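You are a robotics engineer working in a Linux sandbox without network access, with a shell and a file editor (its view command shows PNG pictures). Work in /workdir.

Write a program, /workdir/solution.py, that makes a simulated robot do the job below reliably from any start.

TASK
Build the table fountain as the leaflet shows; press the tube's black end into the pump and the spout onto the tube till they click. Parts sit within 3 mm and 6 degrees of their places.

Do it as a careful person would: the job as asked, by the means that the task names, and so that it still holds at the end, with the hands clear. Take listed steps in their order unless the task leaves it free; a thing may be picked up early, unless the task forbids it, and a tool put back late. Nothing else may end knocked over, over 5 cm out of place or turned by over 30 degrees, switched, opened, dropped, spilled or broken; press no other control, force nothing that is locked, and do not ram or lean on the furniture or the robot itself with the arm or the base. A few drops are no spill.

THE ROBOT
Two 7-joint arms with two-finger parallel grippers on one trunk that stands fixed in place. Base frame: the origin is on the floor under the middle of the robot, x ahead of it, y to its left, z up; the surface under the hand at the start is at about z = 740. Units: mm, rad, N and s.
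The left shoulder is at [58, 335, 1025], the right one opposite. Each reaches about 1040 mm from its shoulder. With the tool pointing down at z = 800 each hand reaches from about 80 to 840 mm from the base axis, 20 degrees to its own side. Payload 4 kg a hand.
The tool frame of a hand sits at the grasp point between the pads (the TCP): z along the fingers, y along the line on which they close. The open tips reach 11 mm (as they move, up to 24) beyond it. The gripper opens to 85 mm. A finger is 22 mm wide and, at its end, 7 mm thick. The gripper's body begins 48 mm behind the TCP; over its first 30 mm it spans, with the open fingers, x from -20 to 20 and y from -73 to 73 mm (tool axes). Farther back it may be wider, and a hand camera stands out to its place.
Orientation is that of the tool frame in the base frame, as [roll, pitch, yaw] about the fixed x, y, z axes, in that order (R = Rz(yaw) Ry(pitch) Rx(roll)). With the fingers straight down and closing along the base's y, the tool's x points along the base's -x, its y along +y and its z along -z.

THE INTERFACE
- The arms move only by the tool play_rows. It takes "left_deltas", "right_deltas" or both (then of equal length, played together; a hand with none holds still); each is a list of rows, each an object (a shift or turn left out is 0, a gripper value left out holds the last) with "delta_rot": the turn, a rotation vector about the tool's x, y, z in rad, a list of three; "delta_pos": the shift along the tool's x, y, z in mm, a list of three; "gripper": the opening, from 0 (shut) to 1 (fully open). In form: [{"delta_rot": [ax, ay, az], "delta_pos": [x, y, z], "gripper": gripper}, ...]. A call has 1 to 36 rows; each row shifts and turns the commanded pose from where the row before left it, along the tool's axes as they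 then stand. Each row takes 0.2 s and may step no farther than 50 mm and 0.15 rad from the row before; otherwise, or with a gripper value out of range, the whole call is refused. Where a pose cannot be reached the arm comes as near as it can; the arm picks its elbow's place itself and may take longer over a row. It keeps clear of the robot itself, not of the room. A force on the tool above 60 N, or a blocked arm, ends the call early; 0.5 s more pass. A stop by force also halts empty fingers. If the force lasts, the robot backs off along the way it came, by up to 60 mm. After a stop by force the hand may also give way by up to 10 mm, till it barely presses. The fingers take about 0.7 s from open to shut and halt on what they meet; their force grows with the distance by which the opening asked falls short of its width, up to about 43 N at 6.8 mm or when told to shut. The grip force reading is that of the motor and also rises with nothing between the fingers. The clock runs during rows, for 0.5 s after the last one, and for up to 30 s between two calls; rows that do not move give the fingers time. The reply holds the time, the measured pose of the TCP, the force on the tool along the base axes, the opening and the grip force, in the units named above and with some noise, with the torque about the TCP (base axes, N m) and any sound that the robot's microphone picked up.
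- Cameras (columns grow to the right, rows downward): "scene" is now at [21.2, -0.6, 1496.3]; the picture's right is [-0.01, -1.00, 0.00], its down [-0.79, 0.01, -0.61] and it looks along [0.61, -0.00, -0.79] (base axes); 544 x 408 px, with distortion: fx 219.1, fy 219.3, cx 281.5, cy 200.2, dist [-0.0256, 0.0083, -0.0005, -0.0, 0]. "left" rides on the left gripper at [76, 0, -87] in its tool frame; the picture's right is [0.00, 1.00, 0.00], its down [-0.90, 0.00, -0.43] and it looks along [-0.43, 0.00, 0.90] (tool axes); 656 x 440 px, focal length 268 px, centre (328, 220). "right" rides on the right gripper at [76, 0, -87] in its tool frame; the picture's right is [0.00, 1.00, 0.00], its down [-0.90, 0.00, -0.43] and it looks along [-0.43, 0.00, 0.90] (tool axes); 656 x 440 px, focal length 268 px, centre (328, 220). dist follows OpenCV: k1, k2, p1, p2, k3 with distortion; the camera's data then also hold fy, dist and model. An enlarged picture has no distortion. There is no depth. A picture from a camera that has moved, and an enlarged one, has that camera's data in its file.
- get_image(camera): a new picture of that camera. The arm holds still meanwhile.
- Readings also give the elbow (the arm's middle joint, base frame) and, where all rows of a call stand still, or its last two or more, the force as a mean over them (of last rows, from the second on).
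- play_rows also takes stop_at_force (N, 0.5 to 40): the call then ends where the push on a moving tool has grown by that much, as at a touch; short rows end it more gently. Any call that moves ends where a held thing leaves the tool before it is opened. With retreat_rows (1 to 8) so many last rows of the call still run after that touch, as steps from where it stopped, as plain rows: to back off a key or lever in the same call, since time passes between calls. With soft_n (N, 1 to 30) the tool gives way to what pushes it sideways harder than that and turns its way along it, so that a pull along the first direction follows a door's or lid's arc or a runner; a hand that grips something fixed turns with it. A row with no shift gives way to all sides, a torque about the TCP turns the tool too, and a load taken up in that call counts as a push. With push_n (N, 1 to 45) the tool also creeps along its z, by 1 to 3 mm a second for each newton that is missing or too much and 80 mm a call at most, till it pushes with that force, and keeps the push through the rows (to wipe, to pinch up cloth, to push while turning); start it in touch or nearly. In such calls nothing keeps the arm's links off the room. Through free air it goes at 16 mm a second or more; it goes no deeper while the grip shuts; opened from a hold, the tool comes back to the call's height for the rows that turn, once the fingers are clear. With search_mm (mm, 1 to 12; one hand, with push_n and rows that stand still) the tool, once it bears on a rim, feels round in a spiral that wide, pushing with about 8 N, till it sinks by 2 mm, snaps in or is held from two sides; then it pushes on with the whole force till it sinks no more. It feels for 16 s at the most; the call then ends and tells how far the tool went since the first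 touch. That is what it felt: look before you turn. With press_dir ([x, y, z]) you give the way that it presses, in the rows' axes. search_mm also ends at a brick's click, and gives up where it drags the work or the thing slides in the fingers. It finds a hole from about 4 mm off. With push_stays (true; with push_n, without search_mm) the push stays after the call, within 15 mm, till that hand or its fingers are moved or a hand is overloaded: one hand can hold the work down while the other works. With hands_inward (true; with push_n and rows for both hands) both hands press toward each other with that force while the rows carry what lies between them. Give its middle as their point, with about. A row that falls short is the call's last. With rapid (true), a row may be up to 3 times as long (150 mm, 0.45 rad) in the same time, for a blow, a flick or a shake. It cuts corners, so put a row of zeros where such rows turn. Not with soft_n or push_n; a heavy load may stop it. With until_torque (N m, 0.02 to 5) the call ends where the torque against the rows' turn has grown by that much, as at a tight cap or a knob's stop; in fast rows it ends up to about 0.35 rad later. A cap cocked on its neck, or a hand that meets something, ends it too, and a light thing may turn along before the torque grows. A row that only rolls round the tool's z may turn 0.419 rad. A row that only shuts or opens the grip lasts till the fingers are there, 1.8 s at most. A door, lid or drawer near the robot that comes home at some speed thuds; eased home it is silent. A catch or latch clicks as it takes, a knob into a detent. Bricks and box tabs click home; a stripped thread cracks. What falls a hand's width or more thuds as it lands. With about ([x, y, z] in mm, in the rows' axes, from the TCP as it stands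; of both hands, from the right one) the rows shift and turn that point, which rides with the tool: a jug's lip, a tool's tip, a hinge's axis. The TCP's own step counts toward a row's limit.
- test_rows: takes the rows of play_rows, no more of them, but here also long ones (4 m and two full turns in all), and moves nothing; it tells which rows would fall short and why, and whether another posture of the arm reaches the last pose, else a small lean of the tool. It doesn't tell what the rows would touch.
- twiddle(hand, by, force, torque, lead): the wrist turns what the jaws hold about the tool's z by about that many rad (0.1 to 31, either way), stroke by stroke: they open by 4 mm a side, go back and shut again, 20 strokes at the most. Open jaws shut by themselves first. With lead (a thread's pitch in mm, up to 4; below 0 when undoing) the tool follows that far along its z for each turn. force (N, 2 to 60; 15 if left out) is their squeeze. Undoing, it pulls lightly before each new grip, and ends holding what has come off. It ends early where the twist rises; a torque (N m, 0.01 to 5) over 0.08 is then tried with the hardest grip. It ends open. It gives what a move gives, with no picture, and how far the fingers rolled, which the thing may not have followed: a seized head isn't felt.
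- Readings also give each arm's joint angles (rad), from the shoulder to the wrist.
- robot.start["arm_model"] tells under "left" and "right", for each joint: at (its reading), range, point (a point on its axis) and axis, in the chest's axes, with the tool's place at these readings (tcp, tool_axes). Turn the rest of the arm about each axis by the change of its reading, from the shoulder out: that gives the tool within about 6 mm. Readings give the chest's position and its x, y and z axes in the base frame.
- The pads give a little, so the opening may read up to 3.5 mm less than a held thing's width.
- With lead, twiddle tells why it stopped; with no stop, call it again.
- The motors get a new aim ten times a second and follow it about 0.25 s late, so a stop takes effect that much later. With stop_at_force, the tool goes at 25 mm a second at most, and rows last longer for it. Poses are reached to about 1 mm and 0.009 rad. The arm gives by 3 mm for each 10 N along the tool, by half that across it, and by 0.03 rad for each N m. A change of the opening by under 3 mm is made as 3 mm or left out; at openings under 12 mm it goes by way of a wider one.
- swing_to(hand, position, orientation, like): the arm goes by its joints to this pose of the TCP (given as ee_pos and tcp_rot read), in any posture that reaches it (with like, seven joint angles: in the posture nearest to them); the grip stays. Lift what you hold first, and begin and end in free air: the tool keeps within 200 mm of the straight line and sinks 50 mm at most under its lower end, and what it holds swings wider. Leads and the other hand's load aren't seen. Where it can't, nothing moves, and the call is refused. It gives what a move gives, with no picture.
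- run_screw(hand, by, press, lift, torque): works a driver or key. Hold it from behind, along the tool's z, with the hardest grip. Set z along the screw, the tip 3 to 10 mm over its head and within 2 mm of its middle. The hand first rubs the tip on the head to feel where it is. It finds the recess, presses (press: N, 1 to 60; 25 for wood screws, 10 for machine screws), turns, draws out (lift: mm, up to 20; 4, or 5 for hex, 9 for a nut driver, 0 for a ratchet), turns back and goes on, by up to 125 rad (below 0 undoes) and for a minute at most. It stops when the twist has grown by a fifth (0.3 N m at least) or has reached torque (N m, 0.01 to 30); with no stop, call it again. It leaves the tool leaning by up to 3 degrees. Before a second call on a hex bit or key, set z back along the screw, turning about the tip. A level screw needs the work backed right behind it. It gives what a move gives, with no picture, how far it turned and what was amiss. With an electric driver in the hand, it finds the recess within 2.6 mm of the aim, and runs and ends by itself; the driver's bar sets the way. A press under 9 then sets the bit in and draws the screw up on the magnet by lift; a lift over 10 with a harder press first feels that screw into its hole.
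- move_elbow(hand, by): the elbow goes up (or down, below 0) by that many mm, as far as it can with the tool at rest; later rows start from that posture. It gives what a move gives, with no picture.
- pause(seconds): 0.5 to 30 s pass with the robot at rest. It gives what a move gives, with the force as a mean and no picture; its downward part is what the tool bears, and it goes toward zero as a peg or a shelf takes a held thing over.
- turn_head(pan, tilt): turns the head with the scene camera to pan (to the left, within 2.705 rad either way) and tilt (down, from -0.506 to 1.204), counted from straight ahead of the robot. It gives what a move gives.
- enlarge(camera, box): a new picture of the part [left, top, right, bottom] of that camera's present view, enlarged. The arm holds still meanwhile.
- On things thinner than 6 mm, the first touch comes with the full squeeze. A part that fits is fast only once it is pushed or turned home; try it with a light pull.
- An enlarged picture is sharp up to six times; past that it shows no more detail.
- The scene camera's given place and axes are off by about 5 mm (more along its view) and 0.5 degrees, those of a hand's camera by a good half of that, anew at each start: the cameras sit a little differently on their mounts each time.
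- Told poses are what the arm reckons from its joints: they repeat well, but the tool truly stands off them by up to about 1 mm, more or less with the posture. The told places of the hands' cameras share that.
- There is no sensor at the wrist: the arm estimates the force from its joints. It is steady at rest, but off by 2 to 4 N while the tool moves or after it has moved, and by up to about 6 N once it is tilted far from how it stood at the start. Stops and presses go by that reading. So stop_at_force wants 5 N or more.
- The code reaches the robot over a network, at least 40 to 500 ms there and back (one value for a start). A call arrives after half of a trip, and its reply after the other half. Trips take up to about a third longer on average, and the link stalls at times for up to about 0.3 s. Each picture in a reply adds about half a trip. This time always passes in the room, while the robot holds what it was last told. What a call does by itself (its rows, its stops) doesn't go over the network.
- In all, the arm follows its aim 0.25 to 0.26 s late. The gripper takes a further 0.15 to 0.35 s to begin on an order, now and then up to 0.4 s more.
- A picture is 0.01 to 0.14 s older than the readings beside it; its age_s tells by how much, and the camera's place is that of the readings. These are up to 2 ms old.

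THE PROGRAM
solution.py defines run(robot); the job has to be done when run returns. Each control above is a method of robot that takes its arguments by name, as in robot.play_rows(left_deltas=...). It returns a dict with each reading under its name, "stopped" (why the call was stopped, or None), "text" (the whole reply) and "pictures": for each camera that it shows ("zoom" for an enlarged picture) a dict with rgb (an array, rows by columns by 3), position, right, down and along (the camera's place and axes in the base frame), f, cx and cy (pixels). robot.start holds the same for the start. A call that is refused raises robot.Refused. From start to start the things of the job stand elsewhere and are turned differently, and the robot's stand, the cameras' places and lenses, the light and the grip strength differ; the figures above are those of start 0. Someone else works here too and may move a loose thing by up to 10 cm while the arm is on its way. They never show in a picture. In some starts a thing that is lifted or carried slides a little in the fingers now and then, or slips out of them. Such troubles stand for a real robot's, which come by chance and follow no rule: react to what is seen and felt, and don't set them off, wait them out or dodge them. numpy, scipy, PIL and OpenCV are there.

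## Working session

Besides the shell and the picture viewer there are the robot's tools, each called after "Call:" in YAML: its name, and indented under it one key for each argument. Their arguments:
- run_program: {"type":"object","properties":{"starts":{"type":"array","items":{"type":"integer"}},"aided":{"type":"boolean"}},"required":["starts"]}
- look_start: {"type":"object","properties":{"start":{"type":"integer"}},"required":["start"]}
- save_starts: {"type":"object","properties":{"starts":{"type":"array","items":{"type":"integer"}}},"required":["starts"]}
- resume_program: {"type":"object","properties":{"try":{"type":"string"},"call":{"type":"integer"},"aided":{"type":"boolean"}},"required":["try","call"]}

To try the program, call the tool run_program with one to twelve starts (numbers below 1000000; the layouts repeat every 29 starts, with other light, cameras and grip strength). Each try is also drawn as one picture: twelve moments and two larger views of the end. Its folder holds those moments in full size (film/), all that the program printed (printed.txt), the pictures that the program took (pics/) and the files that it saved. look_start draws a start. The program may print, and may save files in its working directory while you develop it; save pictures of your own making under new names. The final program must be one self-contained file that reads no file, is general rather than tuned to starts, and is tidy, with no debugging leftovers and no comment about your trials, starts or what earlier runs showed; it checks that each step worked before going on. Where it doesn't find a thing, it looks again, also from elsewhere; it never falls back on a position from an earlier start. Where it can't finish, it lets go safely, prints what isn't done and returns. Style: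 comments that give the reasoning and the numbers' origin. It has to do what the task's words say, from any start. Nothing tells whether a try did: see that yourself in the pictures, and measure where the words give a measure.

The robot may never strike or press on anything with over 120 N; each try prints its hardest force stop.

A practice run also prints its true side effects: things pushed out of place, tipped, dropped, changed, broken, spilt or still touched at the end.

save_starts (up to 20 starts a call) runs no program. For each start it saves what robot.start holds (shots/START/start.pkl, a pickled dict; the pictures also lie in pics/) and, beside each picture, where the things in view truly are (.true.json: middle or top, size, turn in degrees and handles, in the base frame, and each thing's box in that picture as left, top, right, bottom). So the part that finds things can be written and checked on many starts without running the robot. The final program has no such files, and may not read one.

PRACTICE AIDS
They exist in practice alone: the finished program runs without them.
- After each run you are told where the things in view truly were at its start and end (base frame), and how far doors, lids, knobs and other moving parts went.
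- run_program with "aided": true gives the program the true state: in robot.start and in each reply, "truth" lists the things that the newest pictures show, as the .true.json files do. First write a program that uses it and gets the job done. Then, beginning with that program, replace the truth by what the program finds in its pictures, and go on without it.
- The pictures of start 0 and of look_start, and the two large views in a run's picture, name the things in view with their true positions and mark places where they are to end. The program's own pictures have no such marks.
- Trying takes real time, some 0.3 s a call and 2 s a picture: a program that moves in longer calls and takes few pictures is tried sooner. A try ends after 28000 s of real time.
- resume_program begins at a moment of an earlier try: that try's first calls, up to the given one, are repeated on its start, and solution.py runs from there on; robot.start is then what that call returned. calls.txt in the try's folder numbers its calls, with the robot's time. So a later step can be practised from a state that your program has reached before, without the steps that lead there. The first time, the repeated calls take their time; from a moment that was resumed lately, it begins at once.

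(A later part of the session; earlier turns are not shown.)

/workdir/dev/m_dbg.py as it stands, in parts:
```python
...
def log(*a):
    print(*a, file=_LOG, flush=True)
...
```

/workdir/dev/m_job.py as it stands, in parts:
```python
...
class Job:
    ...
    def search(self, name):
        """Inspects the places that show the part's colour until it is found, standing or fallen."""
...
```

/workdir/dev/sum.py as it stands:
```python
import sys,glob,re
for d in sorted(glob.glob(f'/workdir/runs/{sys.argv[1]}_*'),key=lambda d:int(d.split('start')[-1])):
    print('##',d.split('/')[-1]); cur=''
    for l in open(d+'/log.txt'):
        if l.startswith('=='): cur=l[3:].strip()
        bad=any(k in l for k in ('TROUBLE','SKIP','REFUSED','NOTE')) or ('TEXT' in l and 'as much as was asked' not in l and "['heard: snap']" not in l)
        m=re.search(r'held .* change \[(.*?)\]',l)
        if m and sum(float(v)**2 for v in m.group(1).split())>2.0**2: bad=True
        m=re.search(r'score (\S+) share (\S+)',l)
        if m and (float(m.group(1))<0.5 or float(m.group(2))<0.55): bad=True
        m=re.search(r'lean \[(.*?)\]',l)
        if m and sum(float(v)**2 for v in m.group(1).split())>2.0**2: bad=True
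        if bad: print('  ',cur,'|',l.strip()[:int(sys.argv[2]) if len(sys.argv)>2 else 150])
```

Call:
run_program:
  starts: [29,30,31,32,33,34,35,36,37,38,39,40]
  aided: true

```text
start 29: the program ran to its end; ended at 569 s after 300 calls; force stops 0; side effects: none; picture: runs/020_start29/film.png
truly, at the start (base frame, mm): cordless fountain pump middle [470.0, 156.0, 761.0], turned 94.0 degrees; pump cover middle [652.0, 216.0, 774.0], turned -85.0 degrees; large fountain dish middle [511.0, -250.0, 753.0], turned -100.0 degrees; white glazed bead middle [493.0, 45.0, 752.0], turned -11.0 degrees; middle fountain dish middle [706.0, -195.0, 753.0], turned -85.0 degrees; brown glazed bead middle [907.0, 270.0, 752.0], turned -127.0 degrees; small fountain dish middle [748.0, 179.0, 753.0], turned -90.0 degrees; blue glazed bead middle [574.0, 413.0, 752.0], turned 9.0 degrees; brass riser tube middle [748.0, 299.0, 847.0], turned 112.0 degrees; bud spout middle [414.0, 20.0, 758.0], turned -133.0 degrees; fountain basin middle [680.0, 20.0, 765.0], turned -90.0 degrees; middle mould piece middle [620.0, -458.0, 779.0], turned 80.0 degrees; keyed mould end middle [580.0, -552.0, 779.0], turned -80.0 degrees
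truly, at the end (base frame, mm): cordless fountain pump middle [680.0, 19.0, 770.0], turned 87.0 degrees; pump cover middle [680.0, 18.0, 783.0], turned -99.0 degrees; large fountain dish middle [681.0, 19.0, 830.0], turned -75.0 degrees; white glazed bead middle [681.0, 19.0, 855.0], turned 45.0 degrees; middle fountain dish middle [680.0, 20.0, 880.0], turned -68.0 degrees; brown glazed bead middle [681.0, 19.0, 905.0], turned -108.0 degrees; small fountain dish middle [680.0, 20.0, 930.0], turned -102.0 degrees; blue glazed bead middle [680.0, 19.0, 955.0], turned -27.0 degrees; brass riser tube middle [680.0, 19.0, 880.0], turned 84.0 degrees; bud spout middle [680.0, 19.0, 988.0], turned -118.0 degrees; keyed mould end middle [580.0, -552.0, 779.0], turned -80.0 degrees; middle mould piece middle [620.0, -458.0, 779.0], turned 80.0 degrees; slip funnel middle [575.0, -675.0, 769.0], turned -90.0 degrees; socketed mould end middle [700.0, -545.0, 779.0], turned -102.0 degrees
truly, parts that move: door lever turns from 0 (shut) to 40 (open) degrees: -0 at the start, -0 to -0 on the way, -0 at the end
small dish: the grip is not as wide as the part
The fountain is built.

start 30: the program ran to its end; ended at 442 s after 281 calls; force stops 0; side effects: none; picture: runs/020_start30/film.png
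truly, at the start (base frame, mm): cordless fountain pump middle [574.0, 361.0, 761.0], turned 140.0 degrees; pump cover middle [642.0, 253.0, 774.0], turned 64.0 degrees; large fountain dish middle [549.0, -258.0, 753.0], turned -52.0 degrees; white glazed bead middle [755.0, 501.0, 752.0], turned 87.0 degrees; middle fountain dish middle [724.0, -156.0, 753.0], turned -95.0 degrees; brown glazed bead middle [480.0, 309.0, 752.0], turned -123.0 degrees; small fountain dish middle [750.0, 220.0, 753.0], turned -90.0 degrees; blue glazed bead middle [418.0, 146.0, 752.0], turned 39.0 degrees; brass riser tube middle [765.0, 328.0, 847.0], turned 109.0 degrees; bud spout middle [420.0, 48.0, 758.0], turned 64.0 degrees; middle mould piece middle [570.0, -408.0, 779.0], turned 80.0 degrees; fountain basin middle [630.0, 70.0, 765.0], turned -90.0 degrees
truly, at the end (base frame, mm): pump cover middle [631.0, 70.0, 783.0], turned 46.0 degrees; large fountain dish middle [631.0, 71.0, 830.0], turned 5.0 degrees; white glazed bead middle [631.0, 70.0, 855.0], turned 48.0 degrees; middle fountain dish middle [631.0, 70.0, 880.0], turned -76.0 degrees; brown glazed bead middle [631.0, 71.0, 905.0], turned 135.0 degrees; small fountain dish middle [631.0, 71.0, 930.0], turned -76.0 degrees; blue glazed bead middle [631.0, 71.0, 955.0], turned 44.0 degrees; brass riser tube middle [631.0, 70.0, 880.0], turned 58.0 degrees; bud spout middle [631.0, 70.0, 988.0], turned 52.0 degrees; keyed mould end middle [530.0, -502.0, 779.0], turned -80.0 degrees; middle mould piece middle [570.0, -408.0, 779.0], turned 80.0 degrees; slip funnel middle [525.0, -625.0, 769.0], turned -90.0 degrees; socketed mould end middle [650.0, -495.0, 779.0], turned -102.0 degrees; slip funnel middle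 [525.0, -671.0, 769.0], turned -90.0 degrees; slip funnel middle [525.0, -717.0, 769.0], turned -90.0 degrees; funnel stand middle [525.0, -718.0, 751.0], turned -90.0 degrees
truly, parts that move: door lever turns from 0 (shut) to 40 (open) degrees: -0 at the start, -0 to -0 on the way, -0 at the end
The fountain is built.

start 31: the program ran to its end; ended at 490 s after 293 calls; force stops 0; side effects: none; picture: runs/020_start31/film.png
truly, at the start (base frame, mm): cordless fountain pump middle [455.0, 60.0, 761.0], turned -174.0 degrees; pump cover middle [621.0, 239.0, 774.0], turned 95.0 degrees; large fountain dish middle [563.0, -288.0, 753.0], turned 165.0 degrees; white glazed bead middle [891.0, 268.0, 752.0], turned -26.0 degrees; middle fountain dish middle [725.0, -225.0, 753.0], turned -92.0 degrees; brown glazed bead middle [555.0, 130.0, 752.0], turned 35.0 degrees; small fountain dish middle [636.0, 132.0, 753.0], turned -93.0 degrees; blue glazed bead middle [398.0, 166.0, 752.0], turned -3.0 degrees; brass riser tube middle [722.0, 276.0, 847.0], turned 89.0 degrees; bud spout middle [436.0, -26.0, 758.0], turned -79.0 degrees; fountain basin middle [630.0, -30.0, 765.0], turned -90.0 degrees; tube block middle [722.0, 276.0, 757.0], turned -91.0 degrees; middle mould piece middle [570.0, -508.0, 779.0], turned 80.0 degrees
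truly, at the end (base frame, mm): cordless fountain pump middle [630.0, -30.0, 770.0], turned 162.0 degrees; pump cover middle [630.0, -31.0, 783.0], turned 74.0 degrees; large fountain dish middle [631.0, -30.0, 830.0], turned 138.0 degrees; white glazed bead middle [630.0, -31.0, 855.0], turned -35.0 degrees; middle fountain dish middle [632.0, -30.0, 880.0], turned -75.0 degrees; brown glazed bead middle [631.0, -30.0, 905.0], turned 24.0 degrees; small fountain dish middle [630.0, -30.0, 930.0], turned -46.0 degrees; blue glazed bead middle [631.0, -30.0, 955.0], turned 10.0 degrees; brass riser tube middle [630.0, -30.0, 880.0], turned 40.0 degrees; bud spout middle [630.0, -30.0, 988.0], turned -90.0 degrees; middle mould piece middle [570.0, -508.0, 779.0], turned 80.0 degrees; keyed mould end middle [530.0, -602.0, 779.0], turned -80.0 degrees; socketed mould end middle [650.0, -595.0, 779.0], turned -102.0 degrees; slip funnel middle [525.0, -725.0, 769.0], turned -90.0 degrees
truly, parts that move: door lever turns from 0 (shut) to 40 (open) degrees: -0 at the start, -0 to -0 on the way, -0 at the end
pump: it does not stand where it seemed to
The fountain is built.

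start 32: the program ran to its end; ended at 465 s after 291 calls; force stops 0; side effects: none; picture: runs/020_start32/film.png
truly, at the start (base frame, mm): cordless fountain pump middle [473.0, -82.0, 761.0], turned -100.0 degrees; pump cover middle [651.0, 128.0, 774.0], turned -70.0 degrees; large fountain dish middle [600.0, -377.0, 753.0], turned -88.0 degrees; white glazed bead middle [735.0, 167.0, 752.0], turned 1.0 degrees; middle fountain dish middle [770.0, -297.0, 753.0], turned -73.0 degrees; brown glazed bead middle [721.0, 308.0, 752.0], turned 149.0 degrees; small fountain dish middle [867.0, 228.0, 753.0], turned -19.0 degrees; blue glazed bead middle [523.0, 151.0, 752.0], turned -114.0 degrees; brass riser tube middle [743.0, 232.0, 847.0], turned 98.0 degrees; bud spout middle [422.0, -227.0, 758.0], turned -121.0 degrees; fountain basin middle [680.0, -80.0, 765.0], turned -90.0 degrees
truly, at the end (base frame, mm): pump cover middle [680.0, -80.0, 783.0], turned -85.0 degrees; large fountain dish middle [681.0, -80.0, 830.0], turned -61.0 degrees; white glazed bead middle [681.0, -79.0, 855.0], turned -34.0 degrees; middle fountain dish middle [680.0, -79.0, 880.0], turned -52.0 degrees; brown glazed bead middle [681.0, -80.0, 905.0], turned 169.0 degrees; small fountain dish middle [681.0, -79.0, 930.0], turned -46.0 degrees; blue glazed bead middle [681.0, -80.0, 955.0], turned -127.0 degrees; brass riser tube middle [681.0, -80.0, 880.0], turned 72.0 degrees; bud spout middle [681.0, -80.0, 988.0], turned -136.0 degrees; middle mould piece middle [620.0, -558.0, 779.0], turned 80.0 degrees; keyed mould end middle [581.0, -651.0, 779.0], turned -80.0 degrees
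truly, parts that move: door lever turns from 0 (shut) to 40 (open) degrees: -0 at the start, -0 to -0 on the way, -0 at the end
pump: it does not stand where it seemed to
The fountain is built.

start 33: the program ran to its end; ended at 474 s after 273 calls; force stops 0; side effects: none; picture: runs/020_start33/film.png
truly, at the start (base frame, mm): cordless fountain pump middle [548.0, 245.0, 761.0], turned 82.0 degrees; pump cover middle [446.0, 27.0, 774.0], turned 115.0 degrees; large fountain dish middle [568.0, -261.0, 753.0], turned 8.0 degrees; white glazed bead middle [579.0, 343.0, 752.0], turned 9.0 degrees; middle fountain dish middle [731.0, -178.0, 753.0], turned -87.0 degrees; brown glazed bead middle [469.0, 179.0, 752.0], turned -17.0 degrees; small fountain dish middle [690.0, 188.0, 753.0], turned -92.0 degrees; blue glazed bead middle [499.0, 315.0, 752.0], turned -83.0 degrees; brass riser tube middle [694.0, 314.0, 847.0], turned 110.0 degrees; bud spout middle [494.0, -136.0, 758.0], turned -76.0 degrees; fountain basin middle [630.0, 20.0, 765.0], turned -90.0 degrees; tube block middle [694.0, 314.0, 757.0], turned -70.0 degrees
truly, at the end (base frame, mm): cordless fountain pump middle [630.0, 21.0, 770.0], turned 64.0 degrees; pump cover middle [629.0, 21.0, 783.0], turned 63.0 degrees; large fountain dish middle [630.0, 20.0, 830.0], turned 53.0 degrees; white glazed bead middle [631.0, 20.0, 855.0], turned 50.0 degrees; middle fountain dish middle [631.0, 20.0, 880.0], turned -69.0 degrees; brown glazed bead middle [630.0, 20.0, 905.0], turned -26.0 degrees; small fountain dish middle [631.0, 21.0, 930.0], turned -67.0 degrees; blue glazed bead middle [631.0, 20.0, 955.0], turned -139.0 degrees; brass riser tube middle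 [630.0, 21.0, 880.0], turned 56.0 degrees; bud spout middle [630.0, 21.0, 988.0], turned -70.0 degrees; keyed mould end middle [530.0, -552.0, 779.0], turned -80.0 degrees; middle mould piece middle [570.0, -458.0, 779.0], turned 80.0 degrees; slip funnel middle [525.0, -675.0, 769.0], turned -90.0 degrees; socketed mould end middle [650.0, -545.0, 779.0], turned -102.0 degrees; slip funnel middle [525.0, -721.0, 769.0], turned -90.0 degrees
The fountain is built.

start 34: the program ran to its end; ended at 541 s after 292 calls; force stops 0; side effects: none; picture: runs/020_start34/film.png
truly, at the start (base frame, mm): cordless fountain pump middle [542.0, 239.0, 761.0], turned -70.0 degrees; pump cover middle [414.0, 106.0, 774.0], turned 125.0 degrees; large fountain dish middle [520.0, -278.0, 753.0], turned -111.0 degrees; white glazed bead middle [757.0, 362.0, 752.0], turned 94.0 degrees; middle fountain dish middle [762.0, -299.0, 753.0], turned -123.0 degrees; brown glazed bead middle [907.0, 282.0, 752.0], turned -22.0 degrees; small fountain dish middle [780.0, 224.0, 753.0], turned 176.0 degrees; blue glazed bead middle [411.0, 235.0, 752.0], turned 31.0 degrees; brass riser tube middle [677.0, 256.0, 847.0], turned 87.0 degrees; bud spout middle [639.0, 178.0, 758.0], turned 110.0 degrees
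truly, at the end (base frame, mm): cordless fountain pump middle [681.0, 20.0, 770.0], turned -56.0 degrees; pump cover middle [681.0, 20.0, 783.0], turned 103.0 degrees; large fountain dish middle [681.0, 20.0, 830.0], turned -149.0 degrees; middle fountain dish middle [680.0, 20.0, 880.0], turned -96.0 degrees; brown glazed bead middle [680.0, 20.0, 905.0], turned -4.0 degrees; small fountain dish middle [681.0, 20.0, 930.0], turned 159.0 degrees; blue glazed bead middle [681.0, 20.0, 955.0], turned 1.0 degrees; brass riser tube middle [681.0, 20.0, 880.0], turned 68.0 degrees; bud spout middle [681.0, 20.0, 988.0], turned 178.0 degrees; keyed mould end middle [580.0, -551.0, 779.0], turned -80.0 degrees; middle mould piece middle [620.0, -458.0, 779.0], turned 80.0 degrees; slip funnel middle [575.0, -675.0, 769.0], turned -90.0 degrees; socketed mould end middle [700.0, -545.0, 779.0], turned -102.0 degrees
truly, parts that move: door lever turns from 0 (shut) to 40 (open) degrees: -0 at the start, -0 to -0 on the way, -0 at the end
pump: it does not stand where it seemed to
The fountain is built.

start 35: the program ran to its end; ended at 506 s after 313 calls; force stops 0; side effects: none; picture: runs/020_start35/film.png
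truly, at the start (base frame, mm): cordless fountain pump middle [528.0, 228.0, 761.0], turned -91.0 degrees; pump cover middle [461.0, 330.0, 774.0], turned 146.0 degrees; large fountain dish middle [486.0, -264.0, 753.0], turned 109.0 degrees; white glazed bead middle [562.0, 383.0, 752.0], turned 107.0 degrees; middle fountain dish middle [700.0, -231.0, 753.0], turned -103.0 degrees; brown glazed bead middle [748.0, 275.0, 752.0], turned 51.0 degrees; small fountain dish middle [732.0, 176.0, 753.0], turned -91.0 degrees; blue glazed bead middle [483.0, 136.0, 752.0], turned 18.0 degrees; brass riser tube middle [612.0, 286.0, 847.0], turned 128.0 degrees; bud spout middle [432.0, -5.0, 758.0], turned 177.0 degrees; tube block middle [612.0, 286.0, 757.0], turned -52.0 degrees; fountain basin middle [630.0, -30.0, 765.0], turned -90.0 degrees
truly, at the end (base frame, mm): cordless fountain pump middle [631.0, -30.0, 770.0], turned -111.0 degrees; pump cover middle [632.0, -31.0, 783.0], turned 165.0 degrees; large fountain dish middle [630.0, -29.0, 830.0], turned 56.0 degrees; white glazed bead middle [631.0, -29.0, 855.0], turned 47.0 degrees; middle fountain dish middle [630.0, -29.0, 880.0], turned -84.0 degrees; brown glazed bead middle [631.0, -30.0, 905.0], turned 53.0 degrees; small fountain dish middle [631.0, -29.0, 930.0], turned -110.0 degrees; blue glazed bead middle [631.0, -30.0, 955.0], turned 20.0 degrees; brass riser tube middle [631.0, -30.0, 880.0], turned 105.0 degrees; bud spout middle [631.0, -30.0, 988.0], turned 164.0 degrees; middle mould piece middle [570.0, -508.0, 779.0], turned 80.0 degrees; keyed mould end middle [531.0, -601.0, 779.0], turned -80.0 degrees; socketed mould end middle [650.0, -595.0, 779.0], turned -102.0 degrees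; slip funnel middle [525.0, -725.0, 769.0], turned -90.0 degrees
truly, parts that move: door lever turns from 0 (shut) to 40 (open) degrees: -0 at the start, -0 to -0 on the way, -0 at the end
tube: it has been moved
The fountain is built.

start 36: the program ran to its end; ended at 484 s after 277 calls; force stops 0; side effects: none; picture: runs/020_start36/film.png
truly, at the start (base frame, mm): cordless fountain pump middle [483.0, 162.0, 761.0], turned 5.0 degrees; pump cover middle [571.0, 441.0, 774.0], turned -18.0 degrees; large fountain dish middle [480.0, -170.0, 753.0], turned -79.0 degrees; white glazed bead middle [528.0, 229.0, 752.0], turned -17.0 degrees; middle fountain dish middle [737.0, -135.0, 753.0], turned -80.0 degrees; brown glazed bead middle [592.0, 228.0, 752.0], turned -68.0 degrees; small fountain dish middle [778.0, 228.0, 753.0], turned -96.0 degrees; blue glazed bead middle [888.0, 371.0, 752.0], turned 110.0 degrees; brass riser tube middle [711.0, 325.0, 847.0], turned 91.0 degrees; bud spout middle [477.0, 1.0, 758.0], turned -166.0 degrees; tube block middle [711.0, 325.0, 757.0], turned -89.0 degrees; fountain basin middle [680.0, 70.0, 765.0], turned -90.0 degrees
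truly, at the end (base frame, mm): cordless fountain pump middle [680.0, 70.0, 770.0], turned 4.0 degrees; pump cover middle [680.0, 69.0, 783.0], turned -61.0 degrees; large fountain dish middle [680.0, 69.0, 830.0], turned -51.0 degrees; white glazed bead middle [681.0, 70.0, 855.0], turned -66.0 degrees; middle fountain dish middle [680.0, 69.0, 880.0], turned -63.0 degrees; brown glazed bead middle [681.0, 70.0, 905.0], turned -80.0 degrees; small fountain dish middle [681.0, 70.0, 930.0], turned -71.0 degrees; blue glazed bead middle [680.0, 69.0, 955.0], turned 85.0 degrees; brass riser tube middle [680.0, 70.0, 880.0], turned 70.0 degrees; bud spout middle [680.0, 70.0, 988.0], turned -151.0 degrees; keyed mould end middle [580.0, -502.0, 779.0], turned -80.0 degrees; middle mould piece middle [620.0, -408.0, 779.0], turned 80.0 degrees; slip funnel middle [575.0, -625.0, 769.0], turned -90.0 degrees; slip funnel middle [575.0, -671.0, 769.0], turned -90.0 degrees; socketed mould end middle [700.0, -495.0, 779.0], turned -102.0 degrees
truly, parts that move: door lever turns from 0 (shut) to 40 (open) degrees: -0 at the start, -0 to -0 on the way, -0 at the end
The fountain is built.

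start 37: the program ran to its end; ended at 693 s after 363 calls; force stops 0; side effects: none; picture: runs/020_start37/film.png
truly, at the start (base frame, mm): cordless fountain pump middle [455.0, -75.0, 761.0], turned -170.0 degrees; pump cover middle [562.0, 305.0, 774.0], turned -171.0 degrees; large fountain dish middle [549.0, -265.0, 753.0], turned 47.0 degrees; white glazed bead middle [814.0, 289.0, 752.0], turned -72.0 degrees; middle fountain dish middle [735.0, -155.0, 753.0], turned -90.0 degrees; brown glazed bead middle [366.0, 196.0, 752.0], turned -7.0 degrees; small fountain dish middle [697.0, 190.0, 753.0], turned -87.0 degrees; blue glazed bead middle [737.0, 422.0, 752.0], turned 154.0 degrees; brass riser tube middle [735.0, 281.0, 847.0], turned 93.0 degrees; bud spout middle [770.0, -261.0, 758.0], turned -101.0 degrees; fountain basin middle [630.0, 20.0, 765.0], turned -90.0 degrees; middle mould piece middle [570.0, -458.0, 779.0], turned 80.0 degrees
truly, at the end (base frame, mm): cordless fountain pump middle [631.0, 21.0, 770.0], turned -159.0 degrees; pump cover middle [631.0, 21.0, 783.0], turned 130.0 degrees; large fountain dish middle [630.0, 21.0, 830.0], turned 100.0 degrees; white glazed bead middle [631.0, 21.0, 855.0], turned -67.0 degrees; middle fountain dish middle [630.0, 20.0, 880.0], turned -81.0 degrees; brown glazed bead middle [632.0, 21.0, 905.0], turned -26.0 degrees; small fountain dish middle [631.0, 21.0, 930.0], turned -96.0 degrees; blue glazed bead middle [631.0, 21.0, 955.0], turned 118.0 degrees; brass riser tube middle [631.0, 21.0, 880.0], turned 50.0 degrees; bud spout middle [631.0, 21.0, 988.0], turned -74.0 degrees; keyed mould end middle [530.0, -551.0, 779.0], turned -80.0 degrees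; middle mould piece middle [570.0, -458.0, 779.0], turned 80.0 degrees; slip funnel middle [525.0, -675.0, 769.0], turned -90.0 degrees; socketed mould end middle [650.0, -545.0, 779.0], turned -102.0 degrees; slip funnel middle [525.0, -721.0, 769.0], turned -90.0 degrees
truly, parts that move: door lever turns from 0 (shut) to 40 (open) degrees: -0 at the start, -0 to -0 on the way, -0 at the end
pump: stopped in row 5 (right hand): the held thing left the tool; the commanded pose is now the measured one
white bead: it has been moved
white bead: it does not stand where it seemed to
white bead: stopped in row 5 (left hand): the held thing left the tool; the commanded pose is now the measured one
The fountain is built.

start 38: the program ran to its end; ended at 483 s after 282 calls; force stops 0; side effects: none; picture: runs/020_start38/film.png
truly, at the start (base frame, mm): cordless fountain pump middle [466.0, 237.0, 761.0], turned 88.0 degrees; pump cover middle [587.0, 195.0, 774.0], turned -84.0 degrees; large fountain dish middle [527.0, -316.0, 753.0], turned 16.0 degrees; white glazed bead middle [701.0, 338.0, 752.0], turned -125.0 degrees; middle fountain dish middle [720.0, -235.0, 753.0], turned 107.0 degrees; brown glazed bead middle [592.0, 307.0, 752.0], turned 155.0 degrees; small fountain dish middle [858.0, 265.0, 753.0], turned -166.0 degrees; blue glazed bead middle [438.0, 324.0, 752.0], turned 153.0 degrees; brass riser tube middle [710.0, 235.0, 847.0], turned 90.0 degrees; bud spout middle [398.0, 19.0, 758.0], turned 147.0 degrees; tube block middle [710.0, 235.0, 757.0], turned -90.0 degrees; fountain basin middle [630.0, -30.0, 765.0], turned -90.0 degrees; middle mould piece middle [570.0, -508.0, 779.0], turned 80.0 degrees
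truly, at the end (base frame, mm): cordless fountain pump middle [631.0, -30.0, 770.0], turned 39.0 degrees; pump cover middle [630.0, -29.0, 783.0], turned -101.0 degrees; large fountain dish middle [632.0, -29.0, 830.0], turned 73.0 degrees; white glazed bead middle [630.0, -30.0, 855.0], turned -147.0 degrees; middle fountain dish middle [631.0, -30.0, 880.0], turned 127.0 degrees; brown glazed bead middle [630.0, -29.0, 905.0], turned 125.0 degrees; small fountain dish middle [631.0, -30.0, 930.0], turned 169.0 degrees; blue glazed bead middle [631.0, -30.0, 955.0], turned 143.0 degrees; brass riser tube middle [631.0, -30.0, 880.0], turned 44.0 degrees; bud spout middle [631.0, -30.0, 988.0], turned 131.0 degrees; middle mould piece middle [570.0, -508.0, 779.0], turned 80.0 degrees; keyed mould end middle [530.0, -602.0, 779.0], turned -80.0 degrees; socketed mould end middle [650.0, -595.0, 779.0], turned -102.0 degrees; slip funnel middle [525.0, -725.0, 769.0], turned -90.0 degrees
truly, parts that move: door lever turns from 0 (shut) to 40 (open) degrees: -0 at the start, -0 to -0 on the way, -0 at the end
The fountain is built.

start 39: the program ran to its end; ended at 447 s after 268 calls; force stops 0; side effects: none; picture: runs/020_start39/film.png
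truly, at the start (base frame, mm): cordless fountain pump middle [452.0, 381.0, 761.0], turned -114.0 degrees; pump cover middle [550.0, 277.0, 774.0], turned 88.0 degrees; large fountain dish middle [490.0, -300.0, 753.0], turned 120.0 degrees; white glazed bead middle [442.0, 172.0, 752.0], turned 147.0 degrees; middle fountain dish middle [719.0, -186.0, 753.0], turned -96.0 degrees; brown glazed bead middle [760.0, 339.0, 752.0], turned -77.0 degrees; small fountain dish middle [750.0, 170.0, 753.0], turned -90.0 degrees; blue glazed bead middle [588.0, 403.0, 752.0], turned 162.0 degrees; brass riser tube middle [646.0, 219.0, 847.0], turned 118.0 degrees; bud spout middle [394.0, -122.0, 758.0], turned -79.0 degrees; tube block middle [646.0, 219.0, 757.0], turned -62.0 degrees; fountain basin middle [630.0, 20.0, 765.0], turned -90.0 degrees
truly, at the end (base frame, mm): cordless fountain pump middle [631.0, 20.0, 770.0], turned -110.0 degrees; pump cover middle [631.0, 20.0, 783.0], turned 116.0 degrees; large fountain dish middle [631.0, 21.0, 830.0], turned 66.0 degrees; white glazed bead middle [630.0, 20.0, 855.0], turned 127.0 degrees; middle fountain dish middle [630.0, 21.0, 880.0], turned -80.0 degrees; brown glazed bead middle [631.0, 20.0, 905.0], turned -104.0 degrees; small fountain dish middle [631.0, 20.0, 930.0], turned -75.0 degrees; blue glazed bead middle [631.0, 20.0, 955.0], turned 125.0 degrees; brass riser tube middle [631.0, 20.0, 880.0], turned 103.0 degrees; bud spout middle [631.0, 20.0, 988.0], turned -79.0 degrees; keyed mould end middle [530.0, -552.0, 779.0], turned -80.0 degrees; middle mould piece middle [570.0, -458.0, 779.0], turned 80.0 degrees; slip funnel middle [525.0, -675.0, 769.0], turned -90.0 degrees; socketed mould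 end middle [650.0, -545.0, 779.0], turned -102.0 degrees; slip funnel middle [525.0, -721.0, 769.0], turned -90.0 degrees
truly, parts that move: door lever turns from 0 (shut) to 40 (open) degrees: -0 at the start, -0 to -0 on the way, -0 at the end
The fountain is built.

start 40: the program ran to its end; ended at 580 s after 294 calls; force stops 0; side effects: none; picture: runs/020_start40/film.png
truly, at the start (base frame, mm): cordless fountain pump middle [367.0, 72.0, 761.0], turned -13.0 degrees; pump cover middle [587.0, 51.0, 774.0], turned -90.0 degrees; large fountain dish middle [518.0, -438.0, 753.0], turned 63.0 degrees; white glazed bead middle [505.0, 44.0, 752.0], turned 68.0 degrees; middle fountain dish middle [696.0, -374.0, 753.0], turned -72.0 degrees; brown glazed bead middle [545.0, 127.0, 752.0], turned -104.0 degrees; small fountain dish middle [442.0, 211.0, 753.0], turned -172.0 degrees; blue glazed bead middle [597.0, 277.0, 752.0], turned 129.0 degrees; brass riser tube middle [676.0, 139.0, 847.0], turned 86.0 degrees; bud spout middle [443.0, -184.0, 758.0], turned 173.0 degrees; tube block middle [676.0, 138.0, 757.0], turned -94.0 degrees; fountain basin middle [630.0, -130.0, 765.0], turned -90.0 degrees
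truly, at the end (base frame, mm): cordless fountain pump middle [631.0, -130.0, 770.0], turned -39.0 degrees; pump cover middle [631.0, -131.0, 783.0], turned -102.0 degrees; large fountain dish middle [630.0, -129.0, 830.0], turned 170.0 degrees; white glazed bead middle [631.0, -130.0, 855.0], turned 49.0 degrees; middle fountain dish middle [631.0, -129.0, 880.0], turned -49.0 degrees; brown glazed bead middle [631.0, -129.0, 905.0], turned -118.0 degrees; small fountain dish middle [631.0, -130.0, 930.0], turned -174.0 degrees; blue glazed bead middle [631.0, -129.0, 955.0], turned 96.0 degrees; brass riser tube middle [631.0, -130.0, 880.0], turned 66.0 degrees; bud spout middle [631.0, -130.0, 988.0], turned 171.0 degrees; middle mould piece middle [571.0, -608.0, 779.0], turned 80.0 degrees; keyed mould end middle [531.0, -701.0, 779.0], turned -80.0 degrees
large dish: stopped in row 6 (right hand): the held thing left the tool; the commanded pose is now the measured one
The fountain is built.
```

```bash
cd /workdir; python3 dev/sum.py 020 170; awk '/^== small dish 0/,/^== small dish 1/' runs/020_start29/log.txt | cut -c1-160; grep -h "seat " runs/020_*/log.txt | awk '{print $2}' | sort -n | awk '{a[NR]=$1} END{print "seat n",NR,"min",a[1],"med",a[int(NR/2)],"max",a[NR], a[NR-1], a[NR-2]}'
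```

```text
## 020_start29
   small dish 0 | TROUBLE the grip is not as wide as the part TRUE [748.0, 179.0] z [740.0, 766.0] tilt 0
## 020_start30
## 020_start31
   pump 0 | sight#10 pump score 0.25 share 0.49 [477.74  48.61 782.  ] dz -0.3 TRUE [495.0, 18.0] z [740.0, 782.0] tilt 0
   pump 0 | TROUBLE it does not stand where it seemed to TRUE [495.0, 18.0] z [740.0, 782.0] tilt 0
## 020_start32
   pump 0 | sight#10 pump score 0.16 share 0.33 [477.72 -67.72 782.  ] dz -3.4 TRUE [530.0, -51.0] z [740.0, 782.0] tilt 0
   pump 0 | TROUBLE it does not stand where it seemed to TRUE [530.0, -51.0] z [740.0, 782.0] tilt 0
   tube 0 | sight#18 tube score 0.90 share 0.51 [742.41 233.79 948.  ] dz 2.7 TRUE [743.0, 232.0] z [746.0, 948.0] tilt 0
## 020_start33
## 020_start34
   pump 0 | sight#10 pump score 0.13 share 0.50 [533.71 238.56 782.  ] dz -7.5 TRUE [468.0, 202.0] z [740.0, 782.0] tilt 0
   pump 0 | TROUBLE it does not stand where it seemed to TRUE [468.0, 202.0] z [740.0, 782.0] tilt 0
## 020_start35
   tube 0 | sight#17 tube score 0.82 share 0.39 [611.03 285.88 948.  ] dz 1.3 TRUE [612.0, 286.0] z [746.0, 948.0] tilt 0
   tube 0 | TROUBLE it has been moved TRUE [612.0, 286.0] z [746.0, 948.0] tilt 0
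## 020_start36
## 020_start37
   pump 0 | TEXT ['stopped in row 5 (right hand): the held thing left the tool; the commanded pose is now the measured one']
   pump 0 | TROUBLE stopped in row 5 (right hand): the held thing left the tool; the commanded pose is now the measured one TRUE [455.0, -75.0] z [740.0, 782.0] tilt 0
   white bead 0 | TROUBLE it has been moved TRUE [814.0, 289.0] z [740.0, 764.0] tilt 0
   white bead 1 | sight#39 white bead score 0.15 share 0.36 [815.44 312.17 764.  ] dz 0.9 TRUE [911.0, 289.0] z [740.0, 764.0] tilt 0
   white bead 1 | TROUBLE it does not stand where it seemed to TRUE [911.0, 289.0] z [740.0, 764.0] tilt 0
   white bead 2 | TEXT ['stopped in row 5 (left hand): the held thing left the tool; the commanded pose is now the measured one']
   white bead 2 | TROUBLE stopped in row 5 (left hand): the held thing left the tool; the commanded pose is now the measured one TRUE [912.0, 289.0] z [740.0, 764.0] tilt 0
## 020_start38
   tube 0 | sight#17 tube score 0.89 share 0.49 [710.25 236.1  948.  ] dz 3.3 TRUE [710.0, 235.0] z [746.0, 948.0] tilt 0
   white bead 0 | lean [1.96 1.5 ]
## 020_start39
## 020_start40
   large dish 0 | TEXT ['stopped in row 6 (right hand): the held thing left the tool; the commanded pose is now the measured one']
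   large dish 0 | TROUBLE stopped in row 6 (right hand): the held thing left the tool; the commanded pose is now the measured one TRUE [518.0, -438.0] z [740.0, 766.0] tilt 0
== small dish 0
    l go [ 420.  480. 1120.] [15. 30.] err [-0.4  0.4 -2. ] F [ 1.5 -0.9 -1. ] w 44.5 t 409.3 q [ 0.7 -0.4  0.8  1.9  0.4  0.9 -0.2]
    swung 0.4880688063929086 [-0.45 -0.17  0.03  1.91 -0.13  0.9   0.27] 413.3
  find basin 0.57 [678.  24.] TRUE [680.0, 20.0] z [740.0, 790.0] tilt 0
  find block 0.40 [752. 304.] TRUE [748.0, 300.0] z [740.0, 774.0] tilt 0
  find small dish 0.84 [745.33 182.67] TRUE [748.0, 179.0] z [740.0, 766.0] tilt 0
  find blue bead 0.95 [572. 412.] TRUE [574.0, 413.0] z [740.0, 764.0] tilt 0
  find spout 0.95 [414.  24.] TRUE [414.0, 20.0] z [740.0, 777.0] tilt 0
  plan left az -53 tilt 40 end [672.  25. 954.] [-27.  40.] slack 20 clear 22 cost 3.2
    l go [739.9 189.8 826.7] [-53.  40.] err [-0.4 -0.8  0.6] F [-0.4  0.8 -0.5] w 48.3 t 422.6 q [-0.3  1.  -0.4  1.4 -0.5  0.5  1.4]
  sight#52 small dish score 0.98 share 1.00 [748.71 179.99 766.  ] dz 1.5 TRUE [748.0, 179.0] z [740.0, 766.0] tilt 0
    l go [743.2 187.1 826.7] [-53.  40.] err [-0.2 -0.3 -0.7] F [-0.6  2.1  0. ] w 48.3 t 424.2 q [-0.3  1.  -0.4  1.4 -0.5  0.5  1.4]
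  sight#53 small dish score 0.98 share 1.00 [748.79 180.05 766.  ] dz 1.8 TRUE [748.0, 179.0] z [740.0, 766.0] tilt 0
    l go [743.2 187.1 776.7] [-53.  40.] err [-0.6  1.3  0.3] F [ 0.1  0.  -0.9] w 48.3 t 427.5 q [-0.3  1.1 -0.5  1.4 -0.5  0.4  1.5]
    grip 0 0.0 20.6 F [ 0.   0.  -0.9]
    grip 48 48.3 0.1 F [ 0.1 -0.1 -0.9]
    l go [ 742.4  188.1 1080. ] [-52.  40.] err [0.3 0.2 0.3] F [ 1.5  0.9 -2.8] w 48.0 t 433.3 q [-0.2  0.7 -0.3  1.1 -0.4  1.   1. ]
TROUBLE the grip is not as wide as the part TRUE [748.0, 179.0] z [740.0, 766.0] tilt 0
== small dish 1
seat n 120 min -1.0 med 0.5 max 3.2 3.0 2.6
```

View /workdir/runs/020_start37/film.png

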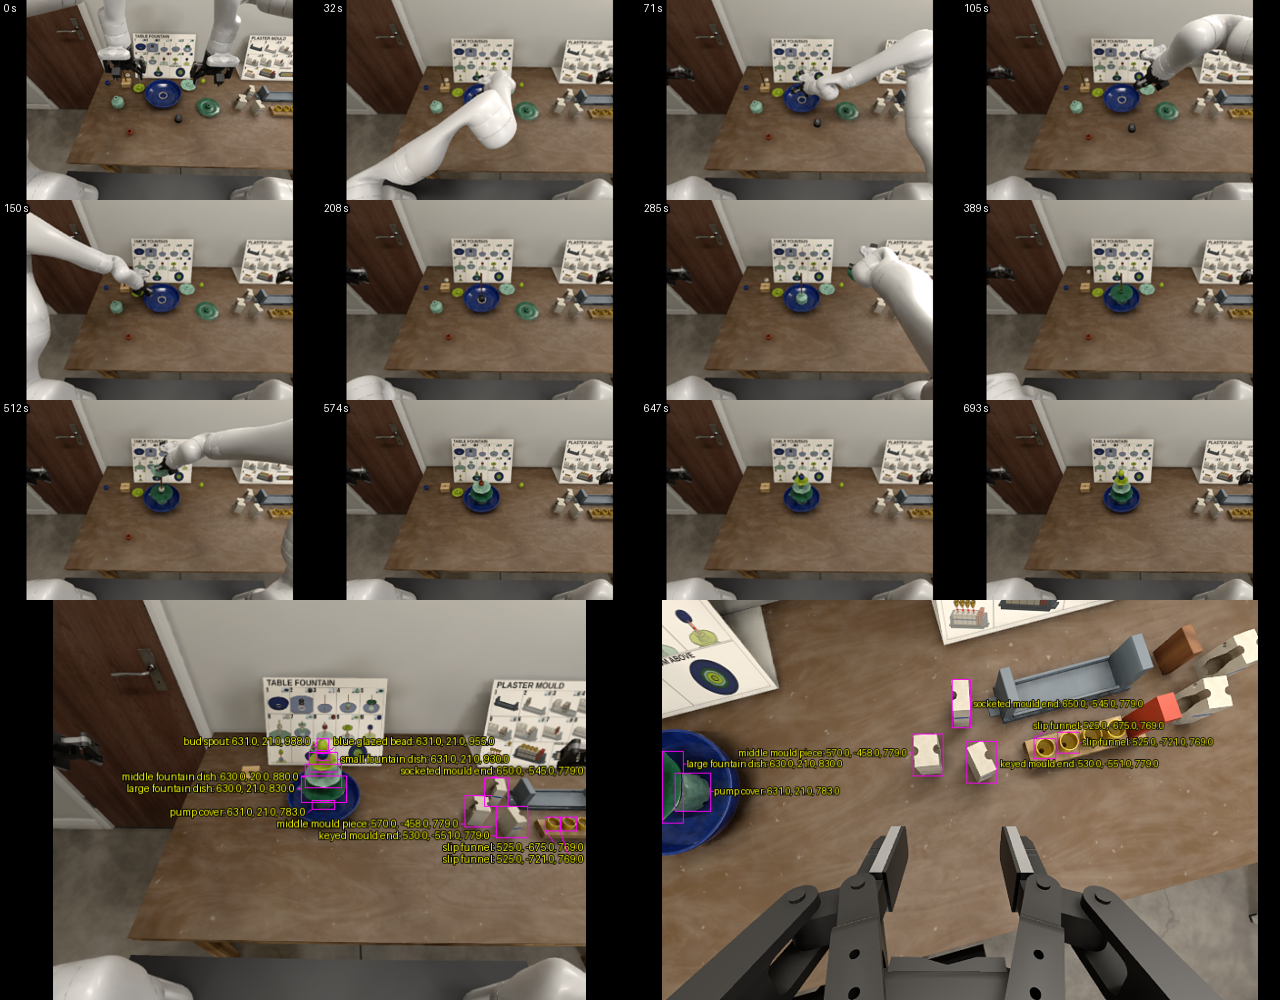

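```bash
cd /workdir && awk '/^== white bead 0/,/^== white bead 3/' runs/020_start37/log.txt | grep -v "find \(basin\|mid\|small\|brown\|blue\|spout\)" | cut -c1-160 | head -40; cat > /tmp/t7.py <<'E'
import glob,re,numpy as np,collections
R=collections.defaultdict(list)
for f in glob.glob('/workdir/runs/0[12][05-9]*/log.txt'):
    if int(f.split('/')[-2][:3])<17: continue
    for l in open(f):
        m=re.search(r'sight#\d+ (.*) score (\S+) share (\S+) \[(.*?)\] dz (\S+) TRUE \[(.*?)\] z \[(.*?)\] tilt (\d+)',l)
        if not m: continue
        p=[float(v) for v in m.group(4).split()]; t=[float(v) for v in m.group(6).split(',')]
        R[m.group(1)].append((float(m.group(2)),float(m.group(3)),np.hypot(p[0]-t[0],p[1]-t[1]),int(m.group(8))))
for k,v in R.items():
    v=np.array(v); good=(v[:,2]<4)&((v[:,3]<10)|(v[:,3]>170))
    print(k.ljust(12),good.sum(),'score',np.percentile(v[good,0],[0,1,5,50]).round(2),'share',np.percentile(v[good,1],[0,1,5,50]).round(2),'| bad',(~good).sum(),np.sort(v[~good,0])[-4:],np.sort(v[~good,1])[-3:])
E
python3 /tmp/t7.py
```

```text
== white bead 0
    r go [ 420. -480. 1120.] [-15.  30.] err [-0.2 -0.1 -1.1] F [-1.3  1.4  2.7] w 48.4 t 312.9 q [-1.2 -0.2 -0.6  1.9 -0.4  0.9  0.5]
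    swung 0.5124886802633593 [-0.48 -0.17  0.01  1.91 -0.14  0.9   0.28] 315.9
  find block 0.38 [733.6 285.6] TRUE [735.0, 280.0] z [740.0, 774.0] tilt 0
  find white bead 0.93 [828. 292.] TRUE [814.0, 289.0] z [740.0, 764.0] tilt 0
  plan left az 7 tilt 52 end [621.  26. 869.] [-29.  52.] slack 20 clear 5 cost 9.7
    l go [817.  290.7 816.4] [ 7. 52.] err [ 0.1 -1.8  1. ] F [0.3 1.2 2.4] w 51.2 t 324.1 q [ 0.5  1.   0.6  1.6  0.5 -0.3 -1. ]
  sight#37 white bead score 0.64 share 0.97 [813.12 289.51 764.  ] dz -0.8 TRUE [814.0, 289.0] z [740.0, 764.0] tilt 0
    grip 52 51.2 0.0 F [0.3 1.4 2.7]
    l go [ 816.8  289.4 1080. ] [ 7. 52.] err [-0.8 -1.1  0.5] F [0.7 2.  0.9] w 51.2 t 327.9 q [ 0.1  0.6 -0.1  1.4  0.6  0.4 -0.7]
TROUBLE it has been moved TRUE [814.0, 289.0] z [740.0, 764.0] tilt 0
== white bead 1
    l go [ 420.  480. 1120.] [15. 30.] err [-0.1  1.  -2.4] F [0.2 1.  0.4] w 51.2 t 331.6 q [-0.6 -0.2 -0.   1.9 -0.2  0.9  0.3]
  find block 0.37 [733.6 286.4] TRUE [735.0, 280.0] z [740.0, 774.0] tilt 0
  find white bead 0.93 [828. 292.] TRUE [814.0, 289.0] z [740.0, 764.0] tilt 0
  places [[822.0, 290.0]] TRUE [814.0, 289.0] z [740.0, 764.0] tilt 0
    l go [ 740.5  369.9 1080. ] [-3. 30.] err [ 1.1  0.5 -0.2] F [-0.2  2.3  0.7] w 85.2 t 336.3 q [-0.2  0.6 -0.3  1.1  0.1  0.9  0.1]
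    l go [740.5 369.9 839.9] [-3. 30.] err [ 1.8  0.  -0.1] F [-0.9  1.7  1.2] w 85.2 t 338.4 q [-0.2  0.8 -0.2  1.5  0.1  0.3  0. ]
    l go [702.5 297.1 842.1] [-3. 30.] err [ 0.2 -0.3  0.5] F [0.  0.2 1.3] w 85.2 t 340.4 q [ 0.   0.7 -0.1  1.7  0.1  0.2 -0.1]
    l go [731.7 220.4 839.9] [-3. 30.] err [0.3 1.3 0.3] F [-0.2  1.9  0.6] w 85.2 t 343.0 q [ 0.2  0.8  0.1  1.5  0.1  0.3 -0.2]
  lie costs [13. 15. 20. 22. 23. 24. 27. 28.] 3 share 1.00 lean 58 az 147 off -1.2 mid [812.8  289.04 755.3 ]
  inspected [822.44 290.42 740.  ] TRUE [814.0, 289.0] z [740.0, 764.0] tilt 0
  sight#38 white bead score 0.67 share 0.89 [813.12 288.85 764.  ] dz -0.6 TRUE [814.0, 289.0] z [740.0, 764.0] tilt 0
    l go [ 420.  480. 1120.] [15. 30.] err [ 0.5  0.6 -0.5] F [ 0.3 -0.2  0.4] w 85.2 t 349.0 q [-0.2 -0.2  0.3  1.9 -0.   0.9  0.2]
  plan left az -4 tilt 35 end [552. 285. 769.] [-6. 35.] slack 20 clear 12 cost 6.9
    l go [804.8 289.5 819. ] [-4. 35.] err [-0.8 -1.6 -0.5] F [0.1 1.3 2. ] w 52.0 t 359.6 q [ 0.1  0.9  0.   1.4 -0.1  0.2  0.1]
  sight#39 white bead score 0.15 share 0.36 [815.44 312.17 764.  ] dz 0.9 TRUE [911.0, 289.0] z [740.0, 764.0] tilt 0
    grip 52 52.0 0.1 F [0.  1.4 2. ]
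    l go [ 804.1  288.1 1080. ] [-4. 35.] err [-0.4 -0.2 -0.6] F [-1.1  1.3  1.3] w 52.0 t 364.1 q [ 0.1  0.6  0.   1.  -0.1  0.9  0. ]
TROUBLE it does not stand where it seemed to TRUE [911.0, 289.0] z [740.0, 764.0] tilt 0
== white bead 2
    l go [ 420.  480. 1120.] [15. 30.] err [-1.2 -1.3  1. ] F [0.4 1.2 1.9] w 52.4 t 367.4 q [-0.2 -0.2  0.2  1.9 -0.   0.9  0.2]
  find block 0.41 [735.2 286.4] TRUE [735.0, 280.0] z [740.0, 774.0] tilt 0
  find white bead 0.97 [924. 292.] TRUE [911.0, 289.0] z [740.0, 764.0] tilt 0
  places [[920.0, 290.0]] TRUE [911.0, 289.0] z [740.0, 764.0] tilt 0
    l go [ 776.6  397.9 1080. ] [-3. 45.] err [-0.4  1.7 -0.6] F [-0.5  2.   1. ] w 85.2 t 373.6 q [-0.1  0.5  0.   1.4 -0.4  0.5  0.5]
    l go [776.6 397.9 878.6] [-3. 45.] err [ 1.3 -1.4  0.3] F [-0.7  1.9  2.1] w 85.2 t 376.3 q [-0.3  0.8 -0.3  1.6 -0.4 -0.   0.7]
    l go [727.  299.9 869.7] [-3. 45.] err [ 0.4 -0.4 -0.8] F [1.  0.9 1.7] w 85.2 t 378.4 q [-0.1  0.7 -0.2  1.8 -0.6 -0.2  0.6]
    l go [766.1 197.2 878.6] [-3. 45.] err [0.  2.5 0.3] F [0.9 0.3 0.9] w 85.2 t 381.1 q [ 0.3  0.8  0.2  1.6 -0.8 -0.   0.6]
    l go [766.1 197.2 878.6] [-3. 45.] err [ 0.3 -1.6 -0.1] F [1.  2.4 1.2] w 85.2 t 382.8 q [ 0.4  0.8  0.2  1.6 -0.8 -0.   0.6]
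ring         322 score [0.72 0.74 0.76 0.83] share [0.93 0.94 0.96 1.  ] | bad 38 [0.9  0.91 0.91 0.92] [1. 1. 1.]
pump         181 score [0.69 0.7  0.73 0.87] share [0.78 0.78 0.79 0.96] | bad 3 [0.13 0.16 0.25] [0.33 0.49 0.5 ]
tube         493 score [0.47 0.72 0.79 0.88] share [0.39 0.56 0.67 0.97] | bad 11 [0.83 0.87 0.89 0.91] [1. 1. 1.]
cover        120 score [0.8  0.84 0.87 0.97] share [0.9  0.92 0.94 1.  ] | bad 0 [] []
large dish   126 score [0.65 0.68 0.7  0.88] share [0.96 0.96 0.96 1.  ] | bad 0 [] []
white bead   134 score [0.43 0.53 0.59 0.68] share [0.6  0.64 0.81 0.95] | bad 4 [0.15 0.31 0.34 0.35] [0.44 0.47 0.51]
middle dish  122 score [0.88 0.89 0.9  0.98] share [0.92 0.93 0.94 1.  ] | bad 1 [0.29] [0.35]
brown bead   122 score [0.51 0.65 0.73 0.89] share [0.75 0.83 0.92 1.  ] | bad 13 [0.39 0.39 0.4  0.96] [0.49 0.5  1.  ]
small dish   113 score [0.55 0.72 0.8  0.95] share [0.75 0.75 0.78 0.94] | bad 3 [0.28 0.98 0.99] [0.4  0.99 1.  ]
blue bead    110 score [0.6  0.62 0.67 0.8 ] share [0.78 0.86 0.9  0.97] | bad 11 [0.38 0.38 0.39 0.39] [0.43 0.44 0.57]
spout        106 score [0.56 0.57 0.62 0.79] share [0.88 0.89 0.93 1.  ] | bad 1 [0.35] [0.61]
```

```bash
cd /workdir && grep -A1 -H "white bead score 0.[45]" runs/01[79]*/log.txt runs/020*/log.txt | grep -v "^--" | cut -c1-150 | sed 's/runs.//; s/.log.txt//' | head -50; grep -H "plumb" runs/01[789]*/log.txt runs/020*/log.txt | awk '{print $3}' | sort -n | head -8 | tr '\n' ' '; grep -H "mouth" runs/01[79]*/log.txt runs/020*/log.txt | sed 's/.*\] \([0-9.]*\) TRUE.*/\1/' | sort -n | tail -5
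```

```text
017_start13:  sight#40 white bead score 0.56 share 0.76 [ 640.25   37.23 1029.75] dz 0.2 TRUE [641.0, 37.0] z [1006.0, 1030.0] tilt 0
017_start13-  held change [ 0.08 -0.05  0.  ] tcp [ 634.6   46.3 1031.8]
017_start8:  sight#36 white bead score 0.43 share 0.86 [814.82 290.19 764.  ] dz 1.3 TRUE [815.0, 290.0] z [740.0, 764.0] tilt 0
017_start8-  held change [-0.38  0.9   0.  ] tcp [807.4 289.7 769.8]
019_start11:  sight#41 white bead score 0.58 share 0.97 [499.35  41.79 764.  ] dz -1.0 TRUE [501.0, 41.0] z [740.0, 764.0] tilt 0
019_start11-    r go [491.3  34.6 766.4] [40. 52.] err [-0.7 -0.1  0.1] F [ 1.7  2.4 -0.4] w 52.4 t 431.5 q [ 1.   1.   0.5  2.3  0.2 -1.
019_start11:  sight#49 white bead score 0.59 share 0.94 [ 617.98  -63.26 1029.92] dz 0.3 TRUE [619.0, -63.0] z [1006.0, 1030.0] tilt 180
019_start11-  held change [-0.1   0.34  0.28] tcp [ 610.1  -56.3 1031.9]
019_start15:  sight#45 white bead score 0.59 share 0.97 [455.22 252.67 764.  ] dz 0.2 TRUE [454.0, 252.0] z [740.0, 764.0] tilt 0
019_start15-    r go [456.2 241.8 766.4] [96. 52.] err [ 0.1 -0.1  0.5] F [-2.  -4.   0.5] w 52.6 t 380.3 q [ 0.2  1.3 -0.8  1.5 -0.7  0.
019_start3:  sight#41 white bead score 0.54 share 0.94 [734.92 167.86 764.  ] dz 0.2 TRUE [735.0, 167.0] z [740.0, 764.0] tilt 0
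019_start3-    r go [727.3 159.8 766.4] [46. 52.] err [ 0.4  0.3 -0.2] F [ 2.8 -2.5  1.6] w 52.1 t 330.1 q [ 0.4  1.2 -0.2  1.3  0.5 -0.2
019_start4:  sight#41 white bead score 0.59 share 0.92 [579.76 343.77 764.  ] dz -0.7 TRUE [579.0, 343.0] z [740.0, 764.0] tilt 0
019_start4-    l go [576.4 354.  766.4] [-69.  52.] err [ 0.4 -0.   0.1] F [0.3 1.6 2.2] w 51.9 t 362.1 q [-0.5  1.   0.1  1.7 -1.2  1.1 
019_start4:  sight#49 white bead score 0.58 share 0.90 [ 606.25   83.72 1030.95] dz -0.2 TRUE [606.0, 84.0] z [1007.0, 1031.0] tilt 0
019_start4-  held change [ 0.56 -0.05 -0.22] tcp [ 596.1   89.1 1034. ]
020_start30:  sight#35 white bead score 0.58 share 0.99 [754.35 501.01 764.  ] dz -0.6 TRUE [755.0, 501.0] z [740.0, 764.0] tilt 0
020_start30-    l go [744.2 498.4 766.4] [14. 52.] err [-0.1  0.2 -0.4] F [-2.2 -1.4 -3.5] w 51.7 t 232.6 q [-0.4  1.  -0.2  1.8 -0.2 -0.
020_start32:  sight#36 white bead score 0.52 share 0.97 [735.08 167.56 764.  ] dz 0.1 TRUE [735.0, 167.0] z [740.0, 764.0] tilt 0
020_start32-    r go [729.1 158.5 766.4] [57. 52.] err [ 0.4 -0.2  0.3] F [-0.7 -0.9  3.7] w 51.9 t 262.2 q [ 0.2  1.3 -0.6  1.2 -0.2  0.
020_start34:  sight#40 white bead score 0.59 share 0.94 [ 654.6    80.78 1029.97] dz -0.7 TRUE [655.0, 81.0] z [1006.0, 1030.0] tilt 0
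020_start34-  held change [ 0.42 -0.49 -0.65] tcp [ 644.5   86.4 1032.4]
020_start35:  sight#37 white bead score 0.59 share 0.93 [561.89 382.81 764.  ] dz -0.5 TRUE [562.0, 383.0] z [740.0, 764.0] tilt 0
020_start35-    l go [551.7 378.2 766.4] [26. 52.] err [ 0.4 -0.5 -0.9] F [-2.4 -1.8  3.3] w 50.8 t 298.6 q [-0.3  1.2 -0.7  2.4  2.4  1.
0.30 0.71 0.74 0.76 0.76 0.77 0.77 0.77 1.4460328028864884
1.5900946891584387
1.6319196669843428
1.923781898162411
2.0918075371065967
```

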